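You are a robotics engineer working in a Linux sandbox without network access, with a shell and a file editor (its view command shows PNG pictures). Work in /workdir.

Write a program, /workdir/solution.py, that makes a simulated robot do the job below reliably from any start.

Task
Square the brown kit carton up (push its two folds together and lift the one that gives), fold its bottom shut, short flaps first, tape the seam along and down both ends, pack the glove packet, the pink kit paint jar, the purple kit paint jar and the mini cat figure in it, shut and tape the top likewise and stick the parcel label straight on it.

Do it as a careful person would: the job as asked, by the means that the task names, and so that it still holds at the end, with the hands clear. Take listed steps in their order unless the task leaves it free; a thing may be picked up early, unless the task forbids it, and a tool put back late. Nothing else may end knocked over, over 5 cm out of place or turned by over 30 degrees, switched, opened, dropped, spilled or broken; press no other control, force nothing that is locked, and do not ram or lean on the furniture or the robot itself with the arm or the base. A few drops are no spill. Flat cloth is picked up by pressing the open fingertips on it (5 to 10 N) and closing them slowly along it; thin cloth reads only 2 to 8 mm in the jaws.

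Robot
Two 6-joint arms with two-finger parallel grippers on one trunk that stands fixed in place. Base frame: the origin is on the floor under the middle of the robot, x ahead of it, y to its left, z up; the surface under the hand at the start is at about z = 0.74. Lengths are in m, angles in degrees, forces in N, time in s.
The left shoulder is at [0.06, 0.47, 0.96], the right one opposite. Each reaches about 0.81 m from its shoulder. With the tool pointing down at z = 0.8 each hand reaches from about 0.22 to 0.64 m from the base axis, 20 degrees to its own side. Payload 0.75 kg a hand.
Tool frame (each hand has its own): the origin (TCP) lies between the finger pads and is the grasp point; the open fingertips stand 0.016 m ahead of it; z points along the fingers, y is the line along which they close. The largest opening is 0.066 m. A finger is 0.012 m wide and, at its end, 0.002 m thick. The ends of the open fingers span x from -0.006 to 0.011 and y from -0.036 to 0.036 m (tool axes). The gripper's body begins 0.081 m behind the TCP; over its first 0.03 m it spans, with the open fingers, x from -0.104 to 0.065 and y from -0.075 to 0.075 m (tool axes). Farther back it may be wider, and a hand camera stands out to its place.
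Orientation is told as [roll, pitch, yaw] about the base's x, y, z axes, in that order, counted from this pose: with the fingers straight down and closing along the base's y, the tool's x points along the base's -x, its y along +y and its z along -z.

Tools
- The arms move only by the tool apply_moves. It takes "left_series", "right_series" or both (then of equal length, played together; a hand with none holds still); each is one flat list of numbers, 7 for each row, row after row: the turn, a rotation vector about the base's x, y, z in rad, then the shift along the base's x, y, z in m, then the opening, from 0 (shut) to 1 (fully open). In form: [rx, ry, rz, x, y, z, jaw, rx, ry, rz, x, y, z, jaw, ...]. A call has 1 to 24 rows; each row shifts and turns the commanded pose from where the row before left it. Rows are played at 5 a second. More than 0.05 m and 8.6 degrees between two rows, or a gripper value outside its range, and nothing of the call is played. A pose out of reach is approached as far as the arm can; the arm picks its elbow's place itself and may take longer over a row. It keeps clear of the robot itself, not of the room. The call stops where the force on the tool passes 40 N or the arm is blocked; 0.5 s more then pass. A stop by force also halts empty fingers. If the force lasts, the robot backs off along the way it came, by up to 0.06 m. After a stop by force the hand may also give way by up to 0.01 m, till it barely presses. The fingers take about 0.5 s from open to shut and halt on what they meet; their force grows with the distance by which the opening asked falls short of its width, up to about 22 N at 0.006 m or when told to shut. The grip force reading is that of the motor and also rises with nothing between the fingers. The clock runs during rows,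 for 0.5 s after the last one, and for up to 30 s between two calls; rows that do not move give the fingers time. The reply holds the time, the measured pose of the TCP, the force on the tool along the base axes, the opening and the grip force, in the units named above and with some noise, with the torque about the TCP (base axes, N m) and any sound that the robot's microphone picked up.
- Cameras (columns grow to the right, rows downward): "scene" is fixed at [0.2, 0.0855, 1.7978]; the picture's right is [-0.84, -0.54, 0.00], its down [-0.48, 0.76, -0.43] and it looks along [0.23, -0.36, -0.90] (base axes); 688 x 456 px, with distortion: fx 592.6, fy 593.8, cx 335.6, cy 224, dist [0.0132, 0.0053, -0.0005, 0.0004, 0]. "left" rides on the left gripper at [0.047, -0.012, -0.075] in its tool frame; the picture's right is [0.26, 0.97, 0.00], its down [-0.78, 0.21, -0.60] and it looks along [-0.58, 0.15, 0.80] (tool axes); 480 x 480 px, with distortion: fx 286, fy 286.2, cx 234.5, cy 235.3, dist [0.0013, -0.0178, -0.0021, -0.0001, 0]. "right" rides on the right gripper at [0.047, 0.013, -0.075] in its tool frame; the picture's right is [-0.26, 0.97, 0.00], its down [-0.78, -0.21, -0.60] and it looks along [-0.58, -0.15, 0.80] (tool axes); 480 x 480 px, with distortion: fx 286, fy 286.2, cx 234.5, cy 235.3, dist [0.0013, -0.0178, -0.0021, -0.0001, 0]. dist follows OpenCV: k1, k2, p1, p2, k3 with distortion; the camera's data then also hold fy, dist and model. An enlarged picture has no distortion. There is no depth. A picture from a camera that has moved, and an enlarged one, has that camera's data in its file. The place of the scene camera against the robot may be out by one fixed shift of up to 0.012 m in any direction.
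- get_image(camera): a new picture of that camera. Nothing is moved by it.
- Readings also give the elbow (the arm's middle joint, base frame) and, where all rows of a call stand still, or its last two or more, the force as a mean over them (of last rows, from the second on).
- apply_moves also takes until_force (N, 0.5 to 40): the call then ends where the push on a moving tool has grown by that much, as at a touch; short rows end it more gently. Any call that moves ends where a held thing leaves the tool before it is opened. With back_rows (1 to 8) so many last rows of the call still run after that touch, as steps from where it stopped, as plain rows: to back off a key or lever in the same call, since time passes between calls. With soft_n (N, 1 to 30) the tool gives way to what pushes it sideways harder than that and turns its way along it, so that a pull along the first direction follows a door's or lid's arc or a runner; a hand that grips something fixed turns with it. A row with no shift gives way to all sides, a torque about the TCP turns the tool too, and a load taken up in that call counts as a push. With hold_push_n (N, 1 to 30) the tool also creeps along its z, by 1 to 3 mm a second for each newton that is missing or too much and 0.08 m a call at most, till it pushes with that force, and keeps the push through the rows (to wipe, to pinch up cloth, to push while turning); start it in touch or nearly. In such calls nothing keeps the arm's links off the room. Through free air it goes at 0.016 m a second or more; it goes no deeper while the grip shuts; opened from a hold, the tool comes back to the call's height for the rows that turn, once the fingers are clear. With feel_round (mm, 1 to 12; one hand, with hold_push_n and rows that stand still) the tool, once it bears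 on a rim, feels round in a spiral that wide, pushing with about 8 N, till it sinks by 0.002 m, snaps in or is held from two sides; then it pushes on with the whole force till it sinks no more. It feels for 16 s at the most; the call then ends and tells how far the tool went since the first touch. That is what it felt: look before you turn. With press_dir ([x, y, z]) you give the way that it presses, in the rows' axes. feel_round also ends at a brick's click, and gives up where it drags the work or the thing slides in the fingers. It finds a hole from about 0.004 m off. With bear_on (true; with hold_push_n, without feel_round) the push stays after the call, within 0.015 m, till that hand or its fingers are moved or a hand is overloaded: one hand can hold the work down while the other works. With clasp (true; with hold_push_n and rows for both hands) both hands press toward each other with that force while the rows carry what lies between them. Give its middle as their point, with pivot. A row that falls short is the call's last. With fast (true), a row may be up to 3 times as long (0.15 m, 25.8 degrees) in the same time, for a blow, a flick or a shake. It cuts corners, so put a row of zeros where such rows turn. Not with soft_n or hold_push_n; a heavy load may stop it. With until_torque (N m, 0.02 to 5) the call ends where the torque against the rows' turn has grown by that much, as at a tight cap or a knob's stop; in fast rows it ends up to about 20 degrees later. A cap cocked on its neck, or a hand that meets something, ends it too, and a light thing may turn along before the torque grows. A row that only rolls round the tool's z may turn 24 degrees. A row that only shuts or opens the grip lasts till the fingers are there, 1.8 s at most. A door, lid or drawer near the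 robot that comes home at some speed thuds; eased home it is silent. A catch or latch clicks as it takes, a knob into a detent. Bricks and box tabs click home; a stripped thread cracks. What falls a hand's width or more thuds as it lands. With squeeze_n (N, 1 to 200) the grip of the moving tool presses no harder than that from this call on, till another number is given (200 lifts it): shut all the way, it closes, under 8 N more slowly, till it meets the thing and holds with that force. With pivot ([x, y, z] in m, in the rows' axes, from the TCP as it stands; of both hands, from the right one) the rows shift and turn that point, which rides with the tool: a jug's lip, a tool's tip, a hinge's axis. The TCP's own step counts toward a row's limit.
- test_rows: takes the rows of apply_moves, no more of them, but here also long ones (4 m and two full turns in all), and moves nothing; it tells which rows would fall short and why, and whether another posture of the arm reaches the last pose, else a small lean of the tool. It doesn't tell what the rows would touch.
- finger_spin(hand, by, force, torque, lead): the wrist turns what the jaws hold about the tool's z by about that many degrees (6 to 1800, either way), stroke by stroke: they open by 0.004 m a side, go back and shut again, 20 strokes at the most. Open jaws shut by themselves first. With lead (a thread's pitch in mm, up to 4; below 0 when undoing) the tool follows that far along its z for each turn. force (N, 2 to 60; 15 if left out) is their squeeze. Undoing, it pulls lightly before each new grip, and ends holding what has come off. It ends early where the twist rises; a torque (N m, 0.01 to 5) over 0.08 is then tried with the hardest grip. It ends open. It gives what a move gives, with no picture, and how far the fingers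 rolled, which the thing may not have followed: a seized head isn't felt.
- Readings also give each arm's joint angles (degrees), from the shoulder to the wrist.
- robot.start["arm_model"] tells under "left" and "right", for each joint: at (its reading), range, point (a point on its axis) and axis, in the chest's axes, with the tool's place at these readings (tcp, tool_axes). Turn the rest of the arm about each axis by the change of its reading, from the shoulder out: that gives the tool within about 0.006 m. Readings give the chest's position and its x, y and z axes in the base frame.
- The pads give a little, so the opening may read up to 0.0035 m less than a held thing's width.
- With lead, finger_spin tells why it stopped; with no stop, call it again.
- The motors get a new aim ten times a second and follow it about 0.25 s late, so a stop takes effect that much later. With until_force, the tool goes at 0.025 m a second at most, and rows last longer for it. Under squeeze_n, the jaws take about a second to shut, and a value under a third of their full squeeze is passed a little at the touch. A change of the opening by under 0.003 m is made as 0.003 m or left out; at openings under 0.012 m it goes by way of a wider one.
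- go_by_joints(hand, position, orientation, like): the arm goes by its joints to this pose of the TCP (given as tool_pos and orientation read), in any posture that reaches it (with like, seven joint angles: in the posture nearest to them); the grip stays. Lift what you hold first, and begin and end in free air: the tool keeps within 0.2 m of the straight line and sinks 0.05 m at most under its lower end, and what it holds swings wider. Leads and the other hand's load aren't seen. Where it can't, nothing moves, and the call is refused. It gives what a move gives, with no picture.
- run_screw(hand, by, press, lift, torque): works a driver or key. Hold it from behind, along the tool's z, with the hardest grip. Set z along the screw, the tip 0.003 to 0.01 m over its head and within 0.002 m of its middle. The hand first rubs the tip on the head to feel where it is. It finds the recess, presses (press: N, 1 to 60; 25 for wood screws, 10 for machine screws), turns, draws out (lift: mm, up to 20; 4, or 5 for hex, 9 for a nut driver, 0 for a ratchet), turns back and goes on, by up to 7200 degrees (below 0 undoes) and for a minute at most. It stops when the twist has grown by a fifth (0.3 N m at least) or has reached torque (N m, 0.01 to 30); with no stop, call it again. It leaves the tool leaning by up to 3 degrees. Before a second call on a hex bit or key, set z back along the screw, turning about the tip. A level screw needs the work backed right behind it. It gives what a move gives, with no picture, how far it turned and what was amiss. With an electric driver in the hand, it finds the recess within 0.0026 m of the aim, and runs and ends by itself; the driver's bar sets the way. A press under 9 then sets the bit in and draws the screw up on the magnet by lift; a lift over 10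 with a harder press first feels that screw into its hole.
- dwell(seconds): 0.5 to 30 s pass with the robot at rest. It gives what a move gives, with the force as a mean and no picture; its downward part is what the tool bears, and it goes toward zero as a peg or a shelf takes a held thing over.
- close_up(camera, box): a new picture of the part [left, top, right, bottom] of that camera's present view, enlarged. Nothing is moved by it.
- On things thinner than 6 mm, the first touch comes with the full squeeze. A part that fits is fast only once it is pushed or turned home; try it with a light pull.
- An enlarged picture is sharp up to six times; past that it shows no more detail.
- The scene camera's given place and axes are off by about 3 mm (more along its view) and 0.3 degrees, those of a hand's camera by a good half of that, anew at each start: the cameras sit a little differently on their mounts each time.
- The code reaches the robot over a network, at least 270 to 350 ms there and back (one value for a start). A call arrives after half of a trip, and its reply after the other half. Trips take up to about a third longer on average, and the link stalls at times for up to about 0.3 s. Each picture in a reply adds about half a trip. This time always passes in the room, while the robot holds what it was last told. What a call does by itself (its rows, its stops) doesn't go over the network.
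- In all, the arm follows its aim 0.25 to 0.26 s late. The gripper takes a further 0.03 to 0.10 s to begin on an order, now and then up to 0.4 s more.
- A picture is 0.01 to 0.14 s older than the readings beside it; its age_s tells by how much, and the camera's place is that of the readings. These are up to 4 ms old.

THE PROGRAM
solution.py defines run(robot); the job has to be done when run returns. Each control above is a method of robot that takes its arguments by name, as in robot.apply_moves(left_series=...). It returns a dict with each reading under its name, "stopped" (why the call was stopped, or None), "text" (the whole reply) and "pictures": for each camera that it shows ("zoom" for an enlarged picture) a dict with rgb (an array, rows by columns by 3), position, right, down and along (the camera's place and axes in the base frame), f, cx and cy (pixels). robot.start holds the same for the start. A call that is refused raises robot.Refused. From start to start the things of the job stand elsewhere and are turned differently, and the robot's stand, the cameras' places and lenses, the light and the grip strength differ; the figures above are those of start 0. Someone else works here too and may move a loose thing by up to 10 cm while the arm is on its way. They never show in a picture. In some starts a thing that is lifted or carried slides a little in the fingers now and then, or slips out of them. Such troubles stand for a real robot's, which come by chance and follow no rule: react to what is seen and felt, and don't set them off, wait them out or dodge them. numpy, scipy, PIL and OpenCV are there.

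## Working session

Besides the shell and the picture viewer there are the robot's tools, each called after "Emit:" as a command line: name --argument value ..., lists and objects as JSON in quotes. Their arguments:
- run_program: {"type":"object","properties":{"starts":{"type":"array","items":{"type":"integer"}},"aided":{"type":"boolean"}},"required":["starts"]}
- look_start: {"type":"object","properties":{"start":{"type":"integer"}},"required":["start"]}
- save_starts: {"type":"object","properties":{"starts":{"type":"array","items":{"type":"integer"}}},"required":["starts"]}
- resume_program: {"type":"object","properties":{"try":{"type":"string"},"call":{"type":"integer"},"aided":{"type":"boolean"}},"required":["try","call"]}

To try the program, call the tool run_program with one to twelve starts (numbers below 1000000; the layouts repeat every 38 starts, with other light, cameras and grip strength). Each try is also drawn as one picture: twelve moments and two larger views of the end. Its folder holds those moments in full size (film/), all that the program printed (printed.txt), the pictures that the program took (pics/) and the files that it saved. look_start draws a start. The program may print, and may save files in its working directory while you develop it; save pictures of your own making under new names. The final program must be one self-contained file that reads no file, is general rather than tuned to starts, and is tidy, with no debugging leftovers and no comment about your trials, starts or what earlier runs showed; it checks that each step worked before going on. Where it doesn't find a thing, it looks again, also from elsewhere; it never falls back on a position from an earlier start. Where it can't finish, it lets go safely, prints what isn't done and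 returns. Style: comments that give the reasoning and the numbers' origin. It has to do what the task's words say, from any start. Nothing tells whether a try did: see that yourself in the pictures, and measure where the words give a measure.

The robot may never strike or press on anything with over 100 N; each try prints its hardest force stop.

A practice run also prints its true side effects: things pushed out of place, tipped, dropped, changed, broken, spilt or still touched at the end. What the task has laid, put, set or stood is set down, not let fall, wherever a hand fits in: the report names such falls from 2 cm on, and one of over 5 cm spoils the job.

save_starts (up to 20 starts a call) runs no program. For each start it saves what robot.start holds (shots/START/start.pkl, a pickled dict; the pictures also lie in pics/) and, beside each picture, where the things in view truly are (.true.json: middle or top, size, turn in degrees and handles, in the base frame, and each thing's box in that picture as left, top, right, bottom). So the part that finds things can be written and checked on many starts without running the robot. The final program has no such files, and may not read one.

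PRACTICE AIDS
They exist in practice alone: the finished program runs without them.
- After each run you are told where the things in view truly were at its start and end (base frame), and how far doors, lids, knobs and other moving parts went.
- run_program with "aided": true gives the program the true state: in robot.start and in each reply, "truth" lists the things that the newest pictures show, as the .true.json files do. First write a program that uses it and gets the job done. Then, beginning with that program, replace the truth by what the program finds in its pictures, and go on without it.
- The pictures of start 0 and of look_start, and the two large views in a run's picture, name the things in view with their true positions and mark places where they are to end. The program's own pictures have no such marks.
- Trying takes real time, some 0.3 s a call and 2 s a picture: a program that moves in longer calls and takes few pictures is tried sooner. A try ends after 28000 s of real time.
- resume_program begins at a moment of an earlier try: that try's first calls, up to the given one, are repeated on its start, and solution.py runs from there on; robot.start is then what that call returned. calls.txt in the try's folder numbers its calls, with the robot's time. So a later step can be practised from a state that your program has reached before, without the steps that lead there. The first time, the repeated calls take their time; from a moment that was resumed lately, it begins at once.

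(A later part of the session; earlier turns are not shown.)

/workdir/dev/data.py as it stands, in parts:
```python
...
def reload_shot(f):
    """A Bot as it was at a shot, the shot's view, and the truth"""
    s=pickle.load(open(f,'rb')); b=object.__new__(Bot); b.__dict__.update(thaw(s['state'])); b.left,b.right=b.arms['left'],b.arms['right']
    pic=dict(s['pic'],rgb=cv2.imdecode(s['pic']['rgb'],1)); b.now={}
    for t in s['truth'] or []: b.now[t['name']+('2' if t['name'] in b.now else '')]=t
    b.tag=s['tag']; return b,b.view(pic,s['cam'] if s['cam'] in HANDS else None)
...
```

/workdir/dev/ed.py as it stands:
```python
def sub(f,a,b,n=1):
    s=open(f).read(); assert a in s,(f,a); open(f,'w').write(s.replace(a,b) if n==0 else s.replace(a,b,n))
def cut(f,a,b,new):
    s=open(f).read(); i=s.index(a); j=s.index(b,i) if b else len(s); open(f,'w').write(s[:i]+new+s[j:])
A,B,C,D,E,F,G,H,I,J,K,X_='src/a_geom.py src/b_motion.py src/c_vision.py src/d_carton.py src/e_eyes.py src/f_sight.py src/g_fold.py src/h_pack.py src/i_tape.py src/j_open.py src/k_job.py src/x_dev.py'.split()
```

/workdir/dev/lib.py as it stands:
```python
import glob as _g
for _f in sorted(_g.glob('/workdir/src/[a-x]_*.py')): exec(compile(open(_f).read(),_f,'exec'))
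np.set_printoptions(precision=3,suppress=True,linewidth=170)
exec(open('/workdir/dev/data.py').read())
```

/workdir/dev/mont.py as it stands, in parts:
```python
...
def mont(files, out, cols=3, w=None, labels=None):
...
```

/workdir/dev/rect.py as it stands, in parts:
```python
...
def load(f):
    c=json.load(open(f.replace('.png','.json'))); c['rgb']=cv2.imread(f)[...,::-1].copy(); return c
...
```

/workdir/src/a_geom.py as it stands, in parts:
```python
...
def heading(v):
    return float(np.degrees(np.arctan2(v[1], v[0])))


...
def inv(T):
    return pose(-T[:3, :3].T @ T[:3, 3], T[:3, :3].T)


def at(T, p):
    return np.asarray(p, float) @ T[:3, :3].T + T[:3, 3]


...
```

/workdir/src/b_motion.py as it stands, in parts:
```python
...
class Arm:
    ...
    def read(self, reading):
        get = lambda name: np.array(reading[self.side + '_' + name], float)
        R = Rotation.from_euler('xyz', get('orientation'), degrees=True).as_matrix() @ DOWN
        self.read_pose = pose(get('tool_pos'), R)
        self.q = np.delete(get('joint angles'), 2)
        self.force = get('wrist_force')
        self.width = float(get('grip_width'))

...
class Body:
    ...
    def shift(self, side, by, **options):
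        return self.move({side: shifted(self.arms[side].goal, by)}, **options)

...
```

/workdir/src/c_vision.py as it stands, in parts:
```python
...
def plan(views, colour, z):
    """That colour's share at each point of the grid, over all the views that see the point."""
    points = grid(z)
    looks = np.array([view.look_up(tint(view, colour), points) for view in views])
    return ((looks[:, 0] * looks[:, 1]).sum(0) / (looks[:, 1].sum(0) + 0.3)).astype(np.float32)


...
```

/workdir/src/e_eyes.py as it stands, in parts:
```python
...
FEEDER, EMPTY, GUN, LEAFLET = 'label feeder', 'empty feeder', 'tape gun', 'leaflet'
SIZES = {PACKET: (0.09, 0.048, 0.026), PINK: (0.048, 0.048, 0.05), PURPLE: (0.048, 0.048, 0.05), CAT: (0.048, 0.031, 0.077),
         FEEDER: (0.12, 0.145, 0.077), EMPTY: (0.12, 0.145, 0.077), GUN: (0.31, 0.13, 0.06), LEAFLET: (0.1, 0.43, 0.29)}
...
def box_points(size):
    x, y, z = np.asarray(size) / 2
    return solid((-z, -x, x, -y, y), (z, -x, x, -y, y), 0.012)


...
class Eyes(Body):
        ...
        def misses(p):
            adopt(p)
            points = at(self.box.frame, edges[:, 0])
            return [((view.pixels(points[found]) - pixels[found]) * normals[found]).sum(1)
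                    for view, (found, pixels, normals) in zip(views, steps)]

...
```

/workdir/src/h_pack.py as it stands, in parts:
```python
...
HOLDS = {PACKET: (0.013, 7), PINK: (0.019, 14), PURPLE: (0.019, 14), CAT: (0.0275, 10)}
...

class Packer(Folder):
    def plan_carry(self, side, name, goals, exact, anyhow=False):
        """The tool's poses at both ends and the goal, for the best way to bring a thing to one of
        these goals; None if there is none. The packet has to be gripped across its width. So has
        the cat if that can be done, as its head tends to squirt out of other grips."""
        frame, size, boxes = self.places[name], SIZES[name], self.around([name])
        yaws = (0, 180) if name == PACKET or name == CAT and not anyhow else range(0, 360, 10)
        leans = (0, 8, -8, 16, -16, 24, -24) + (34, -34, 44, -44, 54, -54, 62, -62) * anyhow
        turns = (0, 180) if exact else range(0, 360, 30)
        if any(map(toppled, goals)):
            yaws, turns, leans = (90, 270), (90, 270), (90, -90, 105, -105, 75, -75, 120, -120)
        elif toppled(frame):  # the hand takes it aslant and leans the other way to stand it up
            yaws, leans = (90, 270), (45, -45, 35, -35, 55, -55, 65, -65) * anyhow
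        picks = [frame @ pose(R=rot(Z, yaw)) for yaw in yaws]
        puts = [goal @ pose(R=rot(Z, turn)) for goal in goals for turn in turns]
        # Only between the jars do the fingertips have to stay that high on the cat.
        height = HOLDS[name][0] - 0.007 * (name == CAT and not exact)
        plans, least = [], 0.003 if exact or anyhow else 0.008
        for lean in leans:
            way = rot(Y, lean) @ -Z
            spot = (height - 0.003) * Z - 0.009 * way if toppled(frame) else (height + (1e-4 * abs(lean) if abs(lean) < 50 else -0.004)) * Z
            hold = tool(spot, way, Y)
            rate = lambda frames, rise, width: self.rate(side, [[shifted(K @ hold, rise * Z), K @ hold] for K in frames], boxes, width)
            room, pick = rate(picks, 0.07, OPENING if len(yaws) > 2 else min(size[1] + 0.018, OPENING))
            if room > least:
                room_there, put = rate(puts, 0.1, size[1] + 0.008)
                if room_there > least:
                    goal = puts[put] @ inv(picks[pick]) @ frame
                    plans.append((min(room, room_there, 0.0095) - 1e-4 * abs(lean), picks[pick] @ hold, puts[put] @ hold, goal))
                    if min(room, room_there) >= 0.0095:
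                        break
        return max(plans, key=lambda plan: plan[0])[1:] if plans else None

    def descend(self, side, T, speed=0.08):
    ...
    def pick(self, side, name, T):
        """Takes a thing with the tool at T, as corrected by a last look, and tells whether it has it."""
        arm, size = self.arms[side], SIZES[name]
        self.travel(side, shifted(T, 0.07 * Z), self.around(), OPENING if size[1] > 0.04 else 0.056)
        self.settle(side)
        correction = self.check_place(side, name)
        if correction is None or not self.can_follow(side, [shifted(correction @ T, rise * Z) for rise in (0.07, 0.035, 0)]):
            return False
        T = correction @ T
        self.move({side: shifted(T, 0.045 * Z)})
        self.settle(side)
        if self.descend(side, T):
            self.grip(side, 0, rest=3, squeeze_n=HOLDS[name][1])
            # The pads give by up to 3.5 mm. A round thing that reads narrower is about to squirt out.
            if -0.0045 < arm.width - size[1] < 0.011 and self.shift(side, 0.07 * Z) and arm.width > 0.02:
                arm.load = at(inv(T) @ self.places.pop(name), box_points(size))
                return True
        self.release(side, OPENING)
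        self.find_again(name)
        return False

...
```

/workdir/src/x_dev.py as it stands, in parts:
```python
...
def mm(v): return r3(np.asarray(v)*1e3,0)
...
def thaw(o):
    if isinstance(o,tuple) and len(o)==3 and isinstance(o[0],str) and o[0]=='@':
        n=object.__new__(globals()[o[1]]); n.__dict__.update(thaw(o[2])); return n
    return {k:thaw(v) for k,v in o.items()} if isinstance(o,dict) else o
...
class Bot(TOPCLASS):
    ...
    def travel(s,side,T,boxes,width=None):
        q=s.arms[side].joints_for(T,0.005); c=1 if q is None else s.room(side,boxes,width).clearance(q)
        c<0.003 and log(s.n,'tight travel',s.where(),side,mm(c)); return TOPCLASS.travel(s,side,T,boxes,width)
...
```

```bash
cd /workdir; python3 - <<'E'
exec(open('dev/ed.py').read())
sub(H,"""class Packer(Folder):
""","""class Packer(Folder):
    def __init__(self, robot):
        super().__init__(robot)
        self.misses = dict.fromkeys(HOLDS, 0)  # how many picks of each thing have failed in a row

""")
sub(H,"""        plans, least = [], 0.003 if exact or anyhow else 0.008
""","""        plans, least = [], 0.003 if exact or anyhow else 0.008
        rank = self.misses[name] // 2  # a way that has failed twice gives place to the next best
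""")
sub(H,"""                    if min(room, room_there) >= 0.0095:
                        break
        return max(plans, key=lambda plan: plan[0])[1:] if plans else None
""","""                    if min(room, room_there) >= 0.0095 and len(plans) > rank:
                        break
        return sorted(plans, key=lambda plan: -plan[0])[rank % len(plans)][1:] if plans else None
""")
sub(H,"""        arm, size = self.arms[side], SIZES[name]
        self.travel(""","""        arm, size = self.arms[side], SIZES[name]
        # The pads give by up to 3.5 mm. A round thing that reads narrower may be gripped off its
        # middle and squirt out; if it reads so again after a new look, that is its width there.
        narrowest = size[1] - (0.008 if self.misses[name] else 0.0045)
        self.misses[name] += 1
        self.travel(""")
sub(H,"""            # The pads give by up to 3.5 mm. A round thing that reads narrower is about to squirt out.
            if -0.0045 < arm.width - size[1] < 0.011 and self.shift(side, 0.07 * Z) and arm.width > 0.02:
                arm.load = at(inv(T) @ self.places.pop(name), box_points(size))
""","""            if narrowest < arm.width < size[1] + 0.011 and self.shift(side, 0.07 * Z) and arm.width > 0.02:
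                arm.load, self.misses[name] = at(inv(T) @ self.places.pop(name), box_points(size)), 0
""")
E
grep -n "class \|__init__" src/*.py; sed -n 1,60p src/x_dev.py | cut -c1-260 | grep -n -i "thaw\|freeze\|state" 
cat > /tmp/l7.py <<'E'
exec(open('/workdir/dev/lib.py').read())
ims=[]
for n in (1041,1042,1044,1046):
    b,v=reload_shot(f'/workdir/runs/122_start30/shot_{n}.pkl'); ims.append(v.rgb)
b,v=reload_shot(f'/workdir/runs/122_start30/shot_1052.pkl')
print(b.places[GUN],b.gun_home,b.gun_lost, heading(b.places[GUN][:3,0]),heading(b.gun_home[:3,0]), b.now.keys())
mont(ims,2,600)
E
python3 /tmp/l7.py; grep -h "gun" runs/122_start30/printed.txt | head
```

```text
src/a_geom.py:22:class Trouble(Exception):
src/a_geom.py:223:class Room:
src/a_geom.py:226:    def __init__(self, arm, other, boxes, width, beside=None):
src/b_motion.py:12:class Arm:
src/b_motion.py:13:    def __init__(self, side, reading):
src/b_motion.py:75:class Body:
src/b_motion.py:78:    def __init__(self, robot):
src/c_vision.py:15:class View:
src/c_vision.py:18:    def __init__(self, picture):
src/d_carton.py:30:class Tube:
src/d_carton.py:35:    def __init__(self, frame, angle=2.0):
src/d_carton.py:56:class Box:
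src/d_carton.py:60:    def __init__(self, frame, skew=0.0):
src/e_eyes.py:71:class Eyes(Body):
src/e_eyes.py:72:    def __init__(self, robot):
src/e_eyes.py:73:        super().__init__(robot)
src/f_sight.py:24:class Sight:
src/f_sight.py:27:    def __init__(self, view, plain):
src/f_sight.py:96:class Watcher(Eyes):
src/g_fold.py:14:class Folder(Watcher):
src/h_pack.py:18:class Packer(Folder):
src/h_pack.py:19:    def __init__(self, robot):
src/h_pack.py:20:        super().__init__(robot)
src/i_tape.py:22:class Taper(Packer):
src/j_open.py:18:class Opener(Taper):
src/k_job.py:16:class Job(Opener):
src/x_dev.py:52:class Bot(TOPCLASS):
src/x_dev.py:54:    def __init__(s,robot,states=()):
src/x_dev.py:59:            s.n=0; s.t=0; s.truth={}; s.now={}; s.gauge=np.eye(4); s.done=[]; s.tag=''; TOPCLASS.__init__(s,robot); s.note(robot.start)
9:def freeze(o):
12:    if n in ('Arm','Tube','Box'): return ('@',n,freeze(o.__dict__))
13:    return {k:freeze(v) for k,v in o.items()} if isinstance(o,dict) else o
14:def thaw(o):
16:        n=object.__new__(globals()[o[1]]); n.__dict__.update(thaw(o[2])); return n
17:    return {k:thaw(v) for k,v in o.items()} if isinstance(o,dict) else o
54:    def __init__(s,robot,states=()):
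55:        st=[x for x in states if abs(x['t']-robot.start['t'])<0.02] or ([min(states,key=lambda x:np.abs(x['arms']['left'][2]['q']-np.delete(robot.start['left_joint angles'],2)).sum())] if states and robot.start['t']>0 else [])
57:            s.__dict__.update(thaw(st[0])); s.robot=robot; s.left,s.right=s.arms['left'],s.arms['right']; log('resumed',s.n); s.__dict__.setdefault('homes',{h:s.choose_home(h) for h in HANDS})Traceback (most recent call last):
  File "/tmp/l7.py", line 6, in <module>
    print(b.places[GUN],b.gun_home,b.gun_lost, heading(b.places[GUN][:3,0]),heading(b.gun_home[:3,0]), b.now.keys())
                                   ^^^^^^^^^^
AttributeError: 'Bot' object has no attribute 'gun_lost'. Did you mean: 'gun_home'?
```

View /workdir/v/a.png

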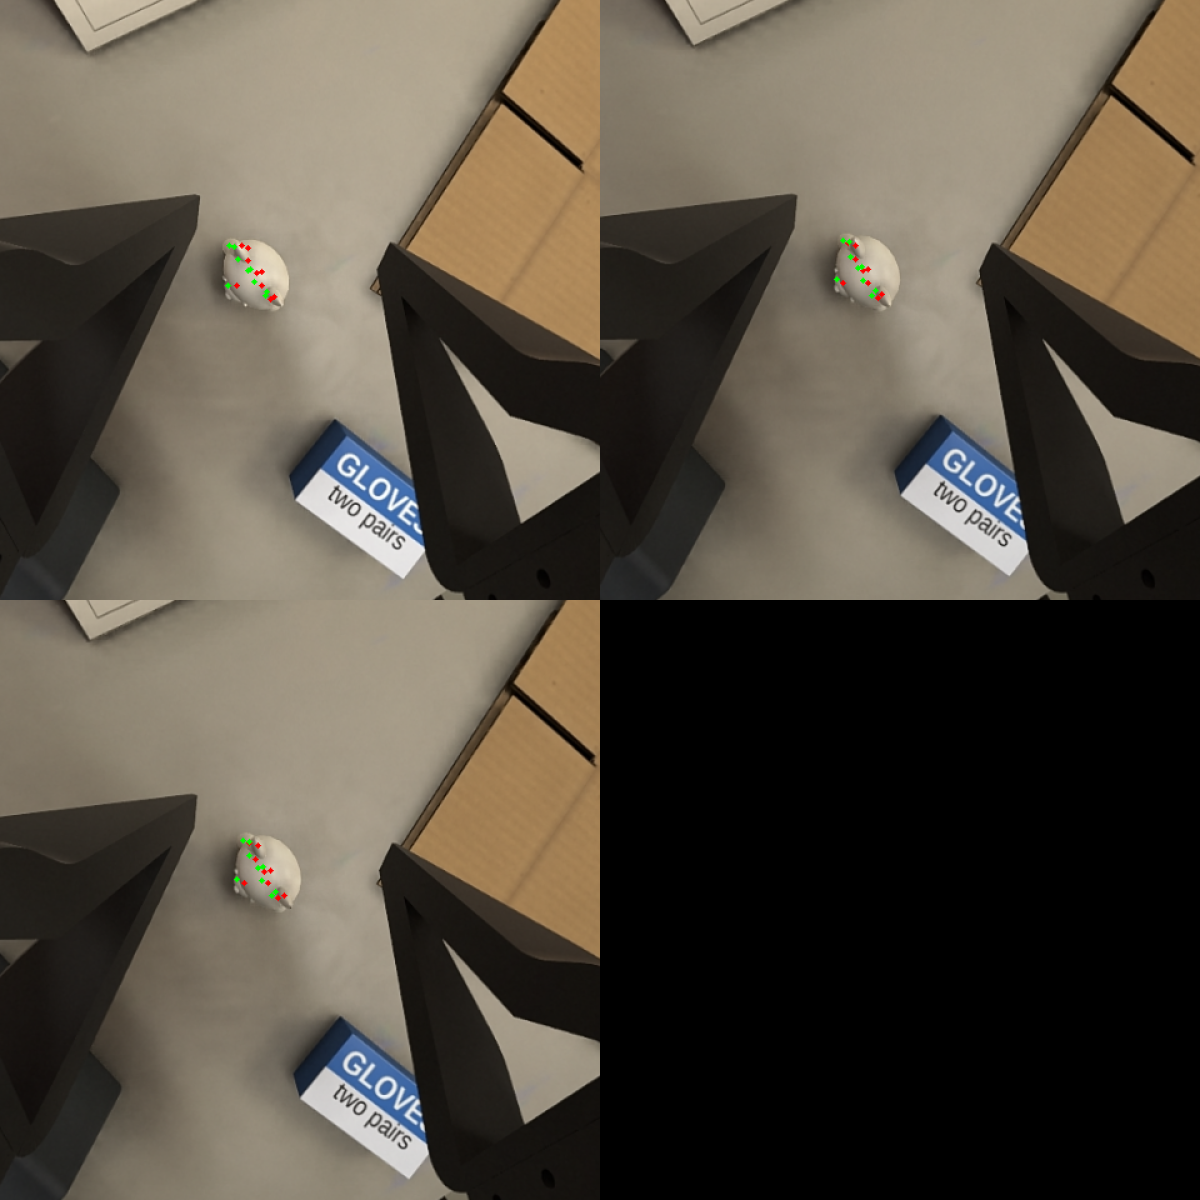

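```bash
cd /workdir; sed -i 's/b.gun_lost, //' /tmp/l7.py; python3 /tmp/l7.py && python3 -c "
import cv2; i=cv2.imread('/workdir/v/a.png'); cv2.imwrite('/workdir/v/a.png',cv2.resize(i,None,fx=.75,fy=.75))"; sed -n 60,75p src/x_dev.py | cut -c1-330
```

```text
    def ck(s,name):
        pickle.dump(freeze({k:v for k,v in s.__dict__.items() if k not in ('robot','left','right','last','verbose','cheat','overview')}),open(f'ck_{name}.pkl','wb')); open('cks.txt','a').write(f'{name} {s.n} {s.t:.0f}\n')
    def note(s,r):
        if r.get('truth') and r.get('pictures'):
            s.now={}
            for t in r['truth']: s.now[t['name']+('2' if t['name'] in s.now else '')]=t
            s.truth.update(s.now)
        elif r.get('truth'):
            s.now={}
            for t in r['truth']: s.now[t['name']+('2' if t['name'] in s.now else '')]=t
    def call(s,name,**k):
        r=TOPCLASS.call(s,name,**k); s.n+=1; s.t=r.get('t',s.t); s.note(r); s.last=r
        extra=[l for l in r['text'].split('\n') if l and not l.startswith(('left_','right_','chest','t:','taken')) and 'joints allow' not in l and 'of its own' not in l and 'so far' not in l and ('heard' not in l or 'thud' in l) and l!=r['stopped']]
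        if extra or r['stopped']: log(s.n,'!!',re.sub(r'stopped in|: the force on the tool passed its limit|\(the readings.*stop\)|; the commanded pose.*|hand|, approached as far as the arm can','',f"{r['stopped'] or ''} {extra or ''}"),s.where())
        for c,p in (r.get('pictures') or {}).items():
            p=dict(p,rgb=cv2.imencode('.png',np.asarray(p['rgb'],np.uint8))[1])Traceback (most recent call last):
  File "/tmp/l7.py", line 6, in <module>
    print(b.places[GUN],b.gun_home,heading(b.places[GUN][:3,0]),heading(b.gun_home[:3,0]), b.now.keys())
                                                                        ~~~~~~~~~~^^^^^^
TypeError: 'NoneType' object is not subscriptable
```

View /workdir/v/a.png

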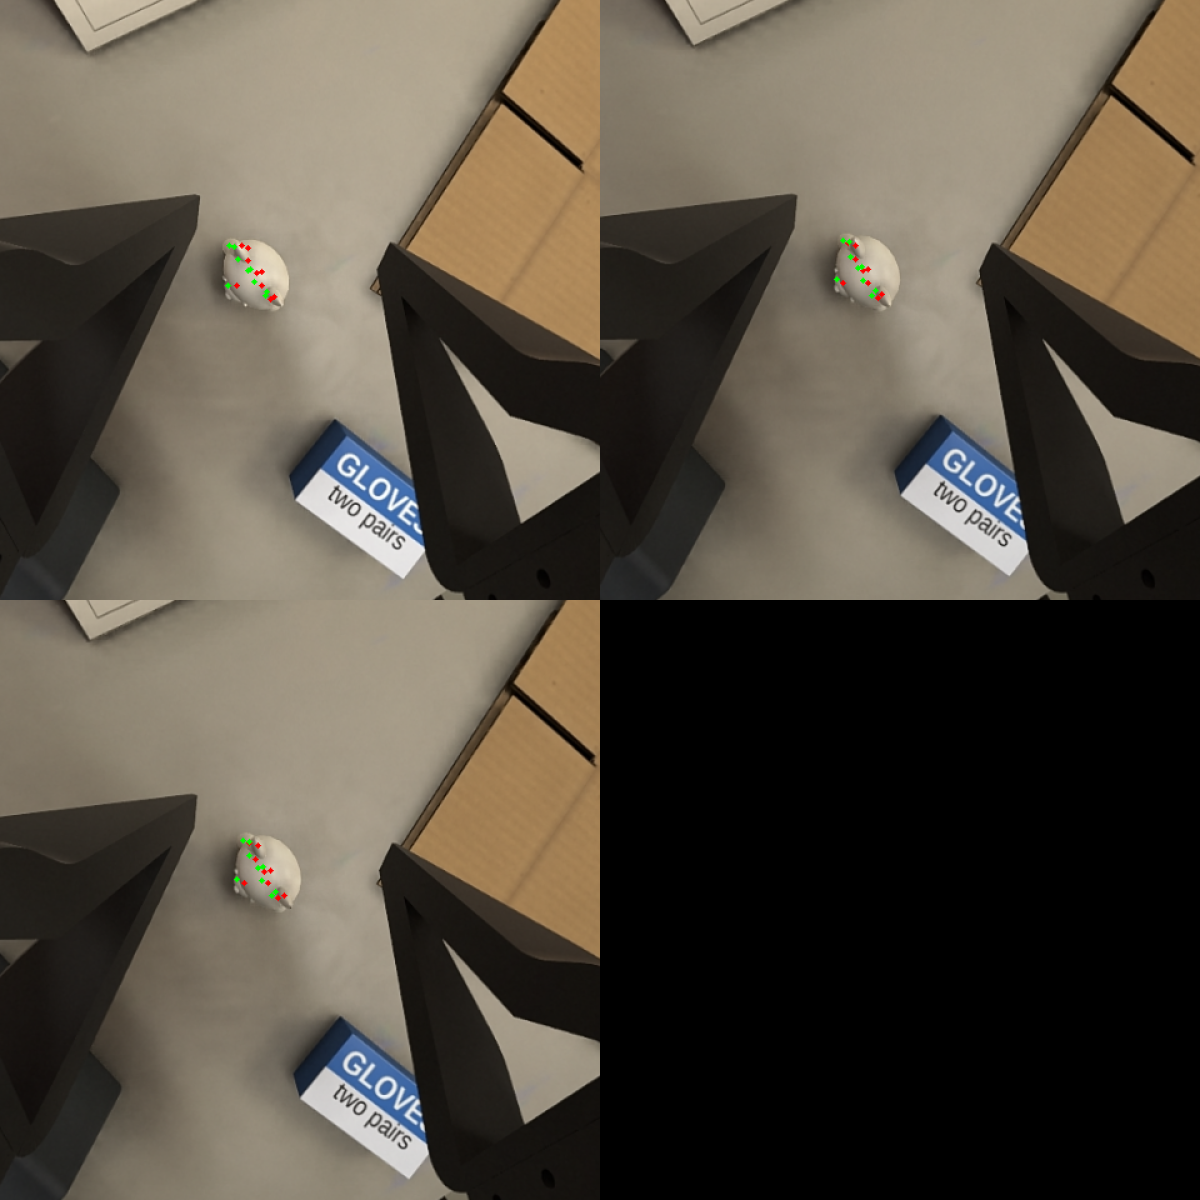

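```bash
cd /workdir; cat > /tmp/l7.py <<'E'
exec(open('/workdir/dev/lib.py').read())
ims=[]
for n in (1041,1042,1044,1046):
    b,v=reload_shot(f'/workdir/runs/122_start30/shot_{n}.pkl'); ims.append(v.rgb)
c=thaw(pickle.load(open('/workdir/runs/122_start30/ck_take_label.pkl','rb')))
for K in (c['places'][GUN],c['gun_home'],c['gun_lost']): print(K[:3,3],heading(K[:3,0]),K[2,2])
mont(ims,2,450)
E
python3 /tmp/l7.py
```

```text
[ 0.458 -0.745  0.769] 75.1875 1.0
[ 0.505 -0.719  0.769] 35.0 1.0
[ 0.421 -0.733  0.769] 42.45508039258938 1.0
```

View /workdir/v/a.png

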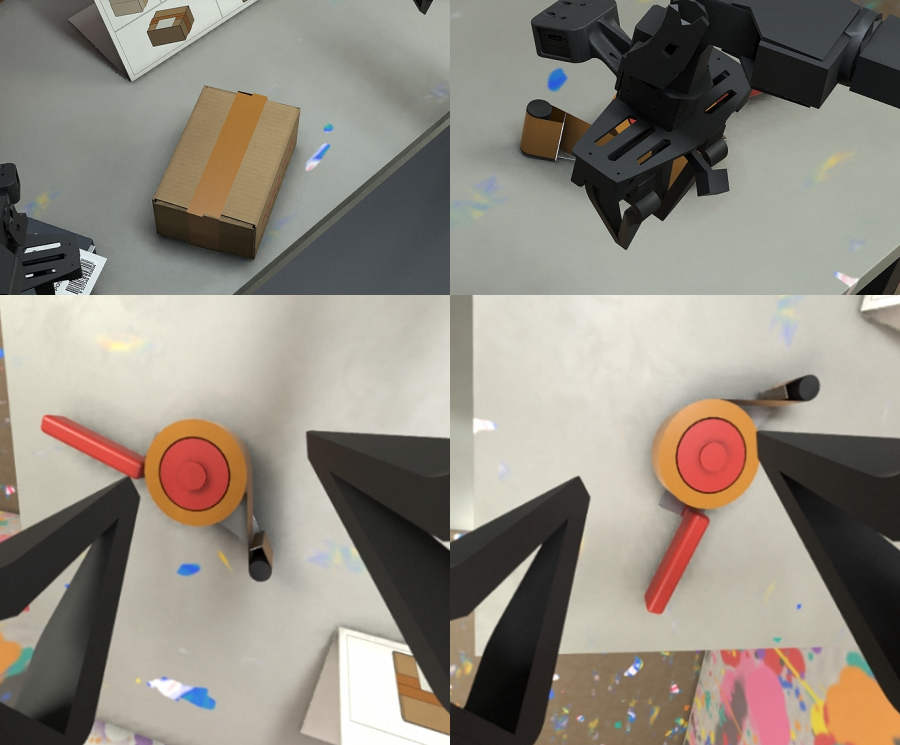

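```bash
cd /workdir; cat src/j_open.py; sed -n 1,60p src/g_fold.py
```

```text
# ---------------------------------------------------------------- squaring the carton up
# Pushed from both folds the flat carton only tilts, so its lower layer is held down. The long flap
# below juts out 3.5 mm beyond the short one above, and the left fingertip presses on that ledge.
# The right hand pushes the other fold toward the first and lifts it. The creases spring back by
# over 50 degrees, so it goes on to where they end, at 135 degrees.

LEDGE = vec(0.12, -FLAT_HALF + 0.0015, BOARD)
SWING = (8, 16, 25, 35, 46, 58, 72, 86, 100, 112, 122, 130, 138)
FLAT_POINTS = np.vstack([border(0, FLAT_LENGTH, -FLAT_HALF, FLAT_HALF, 0.01, -0.001, 0.012), rectangle(0, FLAT_LENGTH, -0.1, 0.1, 0.01, 0.06)])
FLAT_MIDDLE = vec(FLAT_LENGTH / 2, 0, 0)
FLAT_SPOTS = {'left': vec(0.02, -0.105, 0.008), 'right': vec(0.2, 0, FLAT_TOP)}
# The space that the flaps sweep, from 65 mm up and less the 8 mm that a hand is asked to keep.
SWEPT = pose((0.13, 0, 0.115)), (0.48, 2 * FLAT_HALF - 0.016, 0.1)
# The hand goes 25 mm lower than it is checked at, so the arms' platform is taken that much higher.
PLATFORM = shifted(FURNITURE[1][0], 0.025 * Z), FURNITURE[1][1]


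class Opener(Taper):
    feeder_was = gun_was = None

    def on_ledge(self, frame, lean, aside, sign, out=0.0, rise=0.0):
        """The left tool, leaning away from the upper layer, with its leading corner on the ledge."""
        way = rot(Z, -aside)
        corner = LEDGE + vec(0, -out, rise) + way @ vec(0.005 * np.sign(aside), 0.002 * cos(lean), 0.002 * sin(lean))
        return frame @ fingers(corner, way @ Y * sin(lean) - Z * cos(lean), sign * Z)

    def under_wall(self, tube, lean, aside, sign, angle, radius=0.125, along=-0.07, rise=0.0):
        """The open right tool with its lower fingertip under the wall at the fold that gives. It is
        nearly in line with the ledge, so that its push doesn't turn the carton."""
        z = tube.frame[:3, :3] @ rot(Z, aside) @ (-X * sin(lean) - Z * cos(lean))
        T = fingers(tube.on_wall(angle, radius, along) + rise * Z, z, sign * Z)
        return shifted(T, sign * T[:3, 1] * (OPENING / 2 + 0.002))

    def plan_opening(self, tube):
        """The room left by the best way for both hands, and the ways."""
        boxes, frame = self.things(), tube.frame
        pins = list(product((44, 40), (20, 0, 30, 40), (1, -1)))
        paths = [[self.on_ledge(frame, *way, out, 0.016) for out in (0, 0.024)] for way in pins]
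        room, pin = self.rate('left', paths, boxes + [(frame @ SWEPT[0], SWEPT[1]), PLATFORM], enough=0.015)
        lifts = list(product((44, 36), (0, 15, -15), (1, -1)))
        paths = [[self.under_wall(tube, *way, angle) for angle in (138, 90, 45)] + [self.under_wall(tube, *way, 0, 0.172, -0.1, 0.02)]
                 for way in lifts]
        more, lift = self.rate('right', paths, boxes + [PLATFORM], OPENING, enough=0.015) if room > 0 else (-1, None)
        # Close to its shoulder the right arm is too stiff to feel for the table.
        more = min(more, (norm((at(frame, (FLAT_LENGTH + 0.025, -0.1, 0)) - SHOULDER['right'])[:2]) - 0.2) / 3)
        return (min(room, more), pins[pin], lifts[lift]) if more > 0 else (-1, None, None)

    def swing_room(self, frame):
        """The room for the carton to swing over, and for the right fingertip on the table."""
        swept = np.vstack([FLAT_POINTS] + [np.linspace((-k, -FLAT_HALF, k), (-k, FLAT_HALF, k), 14) for k in (0.04, 0.075, 0.11)])
        return min(gap(at(frame, swept), self.things()) + 0.002, at(frame, (FLAT_LENGTH + 0.022, -0.1, 0))[0] - self.front)

    def opening_room(self, frame):
        return min(self.plan_opening(Tube(frame))[0], self.swing_room(frame), 0.012)

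    def opening_place(self):
        """The place with the most room for all that, and among equals the one with the least turn."""
        def worth(room, enough):  # the last 5 mm count most
            return min(room - enough, 0) + 6 * min(room - 0.005, 0)

        places, now = [], heading(self.box.frame[:3, 0])
        for x, y, yaw in product(np.arange(0.29, 0.385, 0.008), np.arange(-0.19, -0.07, 0.015), (now, *range(-115, -69, 6))):
            frame = standing(x, y, TABLE, yaw) @ pose(-LEDGE * vec(1, 1, 0))
            effort = 1e-4 * abs(yaw - now) + 0.002 * (yaw != now) + 0.04 * abs(y + 0.12)
            places.append((worth(self.swing_room(frame), 0.025) - effort, frame))
        best = (-0.15, self.box.frame)
        for score, frame in sorted(places, key=lambda place: -place[0]):
            if score > best[0]:
                best = max(best, (score + 2 * worth(self.plan_opening(Tube(frame))[0], 0.015), frame), key=lambda place: place[0])
        return best[1]

    def work_place(self, z):
        """The room round the carton and its place: where it is stood on its top flaps, or else where
        it is packed. The left hand reaches in only if that is within 2 cm of the place planned."""
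        x, y, yaw = (max(0.335, self.front + 0.065), -0.07, 92) if z == UPSIDE_DOWN else (max(0.315, self.front + 0.055), -0.035, 90)
        foot = border(-LENGTH / 2, LENGTH / 2, -WIDTH / 2, WIDTH / 2, TABLE + 0.03 - z, BOARD, 0.008)
        places = [standing(x - nearer, y - aside, z, yaw) for aside in (0, 0.01, 0.02) for nearer in (0, 0.012)]
        return max(((min(gap(at(K, foot), self.things()), 0.015), K) for K in places), key=lambda place: place[0])

    def plan_room(self):
        """How far the feeder has to go to the left and the gun to the right for the work on the carton."""
        places, best = self.places, (-2, None)
        for feeder, gun in sorted(product((0, 0.035, 0.07, 0.1, 0.14, 0.19), (0, 0.1)), key=sum):
            self.places = {LEAFLET: places[LEAFLET], FEEDER: places[FEEDER] @ pose(-feeder * X), GUN: shifted(places[GUN], -gun * Y)}
            room, effort = min(self.work_place(z)[0] for z in (UPSIDE_DOWN, UPRIGHT)) - 0.008, 0.014 * (feeder + gun)
            if room - effort > best[0]:
                best = max(best, (min(self.opening_room(self.opening_place()), room) - effort, (feeder, gun)))
        self.places = places
        return best[1]

    def push_feeder(self, goal, within):
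        """Pushes the feeder along its x till it is level with the goal. The open fingers meet it
        at two points, 4 cm over the table, so that it neither turns nor tips."""
        name = FEEDER if FEEDER in self.places else EMPTY
        for _ in range(4):
            frame = self.places[name]
            far = at(inv(frame), goal[:3, 3])[0]
            if abs(far) < within:
                return
            side, way = 'right' if far < 0 else 'left', np.sign(far) * X

            def path(lean, aside, sign):
                z = rot(Z, aside) @ way * sin(lean) - Z * cos(lean)
                T = fingers(vec(0, 0.0265, -0.035) - way * (SIZES[name][0] / 2 + 0.004), z, sign * np.cross(z, way))
                return [frame @ shifted(T, along * way + rise * Z) for along, rise in ((-0.025, 0.06), (-0.025, 0), (abs(far), 0))]

            options = product((25, 35, 45), (0, 25, -25, 50, -50), (1, -1))
            above, first, last = path(*self.best(side, path, options, self.around([name]), OPENING))
            self.travel(side, above, self.around(), OPENING)
            if self.check_place(None, name) is not None:
                self.settle(side)
                self.move({side: first}, speed=0.08)
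                # The stretched arm yields by 35 mm under the 5 N that it takes.
                self.trace({side: [between(first, last, min(k / 8, 1)) for k in range(1, 12)]}, 0.045, 0.03)
                self.places[name] = frame @ pose(way * ((self.arms[side].tcp - first)[:3, 3] @ frame[:3, :3] @ way - 0.025))
                self.move({side: [between(first, last, 0.2), between(above, last, 0.2)]}, speed=0.06)
            self.go_home(side)
            self.check_place(None, name)
        raise Trouble('the label feeder cannot be pushed aside')

    def make_room(self):
        feeder, gun = self.plan_room()
        start = self.places[FEEDER]
        swept = start @ pose(-feeder / 2 * X) @ MIDDLES[FEEDER], np.add(SIZES[FEEDER], feeder * X)
        self.clear_table([swept] if feeder else [])
        if feeder:
            self.feeder_was = start
            self.push_feeder(start @ pose(-feeder * X), 0.01)
        if gun:
            self.park_gun()

    def park_gun(self):
        if self.gun_was is None and self.places[GUN][1, 3] > -0.58:
            self.gun_was = self.places[GUN]
            self.move_gun(shifted(self.gun_was, -0.1 * Y))

    def put_back(self):
        """What was moved aside has to end within 5 cm of its place. The feeder stops a little
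        short, which leaves the carton room."""
        if self.feeder_was is not None:
            self.push_feeder(self.feeder_was @ pose(-0.012 * X), 0.028)
        if self.gun_was is not None or self.gun_home is not None:
            self.move_gun(self.gun_home if self.gun_was is None else self.gun_was)

    def bring_flat(self, goal):
        """One hand can only shift the flat carton. It is turned by both, at a place where the
        left one reaches it."""
        start, things = self.box.frame, self.things()
        unturned = shifted(start, at(goal, FLAT_MIDDLE) - at(start, FLAT_MIDDLE))

        def merit(turning):
            stations = [start, *turning, goal]
            points = np.vstack([at(between(A, B, k / 5), FLAT_POINTS) for A, B in zip(stations, stations[1:]) for k in range(1, 6)])
            reach = max(norm((at(K, FLAT_SPOTS['left']) - SHOULDER['left'])[:2]) for K in turning)
            room = min(gap(points, things), points[:, 0].min() - self.front + 0.08, 0.02)  # it may overhang a little
            room = min(room, min(at(K, spot)[0] for K in turning for spot in FLAT_SPOTS.values()) - 0.225)  # the arms' platform
            way = sum(norm((B - A)[:3, 3]) + 0.2 * (A is not B) for A, B in zip(stations, stations[1:]))
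            return room - 3 * max(reach - LEFT_REACH - 0.005, 0) - 0.01 * way

        def pull(goal):
            self.slide({'right': FLAT_SPOTS['right']}, goal, rise)

        rise, self.box.angle = WIDTH * sin(self.box.angle - 2), 2  # the fingers press it flat again
        if abs(wrap(heading(goal[:3, 0]) - heading(start[:3, 0]))) < 1:
            return pull(goal)
        offsets = [vec(x, y, 0) for x, y in product(np.arange(-0.15, 0.151, 0.025), repeat=2)]
        first, second = max(((A, B) for offset in offsets for A in (start, shifted(unturned, offset))
                             for B in (goal, shifted(goal, offset))), key=merit)
        if first is not start:
            return pull(first)
        self.slide(FLAT_SPOTS, second, rise)

    def feel_table(self, side, T, width):
        """By how much higher than at T the fingertip meets the table; it ends 8 mm above it."""
        self.travel(side, shifted(T, 0.035 * Z), self.around(), width)
        self.move({side: shifted(T, 0.006 * Z)})
        self.settle(side)
        error = self.lower([side], 4, 0.035) - T[2, 3]
        self.move({side: shifted(T, (error + 0.008) * Z)})
        return error

    def pin_ledge(self, way, height):
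        """Comes in at that height over the lower flap till the upper one stops it, and presses down
        there. Gives how far over the ledge the fingertip then stands: it is 3.5 mm lower on the
        table and 7.5 mm higher on the upper flap."""
        frame = self.box.frame
        error = self.feel_table('left', self.on_ledge(frame, *way, 0.024, -BOARD), 0)
        place = lambda out, rise: self.on_ledge(frame, *way, out, rise + error)
        self.trace({'left': [place(out, height) for out in (0.02, 0.017, 0.014, 0.011, 0.008, 0.005, 0.001, -0.004, -0.008)]}, 0.012)
        self.shift('left', -Z * (height + 0.017), speed=0.03)
        _, pushed, miss = (self.left.tcp - place(0, 0))[:3, 3] @ frame[:3, :3]
        self.box.frame = frame @ pose(max(pushed - 0.003, 0) * Y)
        # It takes about 8 N to keep the carton from sliding away from the other hand.
        self.shift('left', -Z * np.clip(0.021 - self.left.lag[2], 0, 0.012), speed=0.03)
        return miss

    def lift_fold(self, way, error):
        """The fingertip doesn't fit under the fold at first and only takes it by its edge, from
        which it would slip later on. So it lifts twice, the second time from farther beneath."""
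        place = lambda angle, radius, along, rise=0.0: self.under_wall(self.box, *way, angle, radius, along, rise + error)
        self.trace({'right': [place(0, radius, -0.1, 0.003) for radius in (0.172, 0.167, 0.162)]}, 0.012)
        extra = (self.right.goal - place(0, 0.162, -0.1, 0.003))[:3, 3]
        path = [place(0, 0.142, -0.1, 0.003)] + [place(angle, 0.139, -0.1) for angle in (4, 10, 20, 32, 45)]
        if not self.move({'right': [shifted(T, extra) for T in path]}, speed=0.04, rest=12):
            return
        self.move({'right': [place(angle, 0.15, -0.1) for angle in (32, 20, 8)] + [place(6, 0.16, -0.07)]}, speed=0.06)
        self.trace({'right': [place(angle, 0.125, -0.07) for angle in SWING]}, most=0.008)
        self.call('dwell', seconds=4)
        self.box.angle = 88
        self.move({'right': [place(angle, 0.125, -0.07) for angle in (122, 105, 88, 72, 60)]}, speed=0.07)

    def square_up(self):
        height, goal, slides = 0.0025, None, 0

        def step():
            nonlocal height, goal, slides
            room = self.opening_room(self.box.frame)
            if room < 0.012:
                goal = self.opening_place() if goal is None else goal
                # The longer it takes to get the carton there, the less room will do.
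                if room < max(self.opening_room(goal) - 0.002 - 0.001 * slides, 0.001):
                    slides += 1
                    return self.bring_flat(goal)
            _, pin, lift = self.plan_opening(self.box)
            error = self.feel_table('right', self.under_wall(self.box, *lift, 0, 0.175, -0.1), OPENING)
            miss = self.pin_ledge(pin, height)
            if -0.002 < miss < 0.003:
                self.lift_fold(lift, error)
            else:
                height = np.clip(height - 0.0015 * np.sign(miss), -0.001, 0.006)
            self.back_off('right')
            self.back_off('left', by=0.06)

        self.insist(step, lambda: self.box.angle > 70, 'the carton does not open', 18)

    def stand_up(self, goal):
        """Takes the upper bottom flap and stands the carton on its top flaps. The hand holds on."""
        tube, self.box = self.box, self.box.as_box()
        centre = pose(-HEIGHT / 2 * Z)
        raised = [pose((*K[:2, 3], 0.93), K[:3, :3]) for K in (self.box.frame @ centre, goal @ centre)]
        stations = [between(*raised, k / 4) @ inv(centre) for k in range(5)] + [shifted(goal, 0.012 * Z)]
        try:
            self.pinch('right', 'left', stations, (-24, -30))
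        except Trouble:
            self.box = tube
            raise
        self.drag(['right'], stations)
        self.lower(['right'])
        self.box.frame = shifted(goal, self.right.lag * (1, 1, 0))


# ---------------------------------------------------------------- folding
# A crease springs back by up to 58 degrees. A short flap therefore stays shut only if it has
# been pressed far into the carton; the long ones can't be, and are held until they are taped.

LONG = {'left': 'left', 'right': 'right'}  # which hand takes which flap
SHORT = {'left': 'near', 'right': 'far'}
PINCH = 0.044  # how far from its crease a flap is held
# Spots on the top at which the carton is slid: in the corners, where two walls bear, or near the
# edges of long flaps that stand half open.
CORNER_SPOTS, EDGE_SPOTS = ([vec(sx * x, sy * y, BOARD) for sx in (1, -1) for sy in (1, -1)] for x, y in ((0.095, 0.06), (0.097, 0.03)))
LEFT_REACH = 0.61  # from the left shoulder, with the fingertip pointing down


class Folder(Watcher):
    def insist(self, step, done, fault, tries=3, **swings):
        """Does a step until the carton is seen to be as wanted. If the step breaks off, the hands
        let go, and it begins anew from what is then seen."""
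        for _ in range(tries):
            if done():
                return
            try:
                step()
            except Trouble as trouble:
                self.report(f'Trying again, as {trouble}.')
                self.withdraw()
            self.find_box(**swings)
        if not done():
            raise Trouble(fault)

    def report(self, text):
        print(text)

    def withdraw(self):
        """Frees the empty hands from the carton, and puts the gun back."""
        for side, arm in self.arms.items():
            if not len(arm.load) and norm(arm.goal - self.homes[side]) > 0.001:
                self.let_go(side)

    def pinch(self, side, name, later=(), leans=(0, 12, -12, 24, -24, 34, -34, 44, -44), beside=None):
        """Takes a flap from above, in a way that allows the carton these later poses."""
        hinge = self.box.hinge(name, self.box.flaps[name])

        def path(lean, tilt, sign):
            T = hinge @ pose((0, BOARD / 2, PINCH), rot(X, -tilt)) @ fingers(0 * X, tan(lean) * X - Z, sign * Y)
            return [shifted(T, 0.05 * hinge[:3, 2]), T] + [K @ inv(self.box.frame) @ T for K in self.way_through(later)]

        # The carton moves with the hand, so only the first two poses have to keep clear of it.
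        reached = lambda way: self.rate(side, [path(*way)], self.things(), beside=[self.homes[OTHER[side]]])[0] > 0.004
        groups = [filter(reached, product(leans, [tilt], (1, -1))) for tilt in (0, 12)]
        way = self.prefer(side, lambda *way: path(*way)[:2], groups, self.around([name]), 0.04, beside)
        above, T = path(*way)[:2]
        self.travel(side, above, self.around(), 0.04)
        self.settle(side)
        self.move({side: T}, speed=0.08)
        self.grip(side, 0, rest=2, squeeze_n=200)
        self.box.frame = shifted(self.box.frame, -PINCH * sin(way[1]) * hinge[:3, 1] * (1, 1, 0))  # tilted pads tilt the flap
        self.check_pinch(side)

    def check_pinch(self, side):
        if not 0.0015 < self.arms[side].width < 0.007:
```

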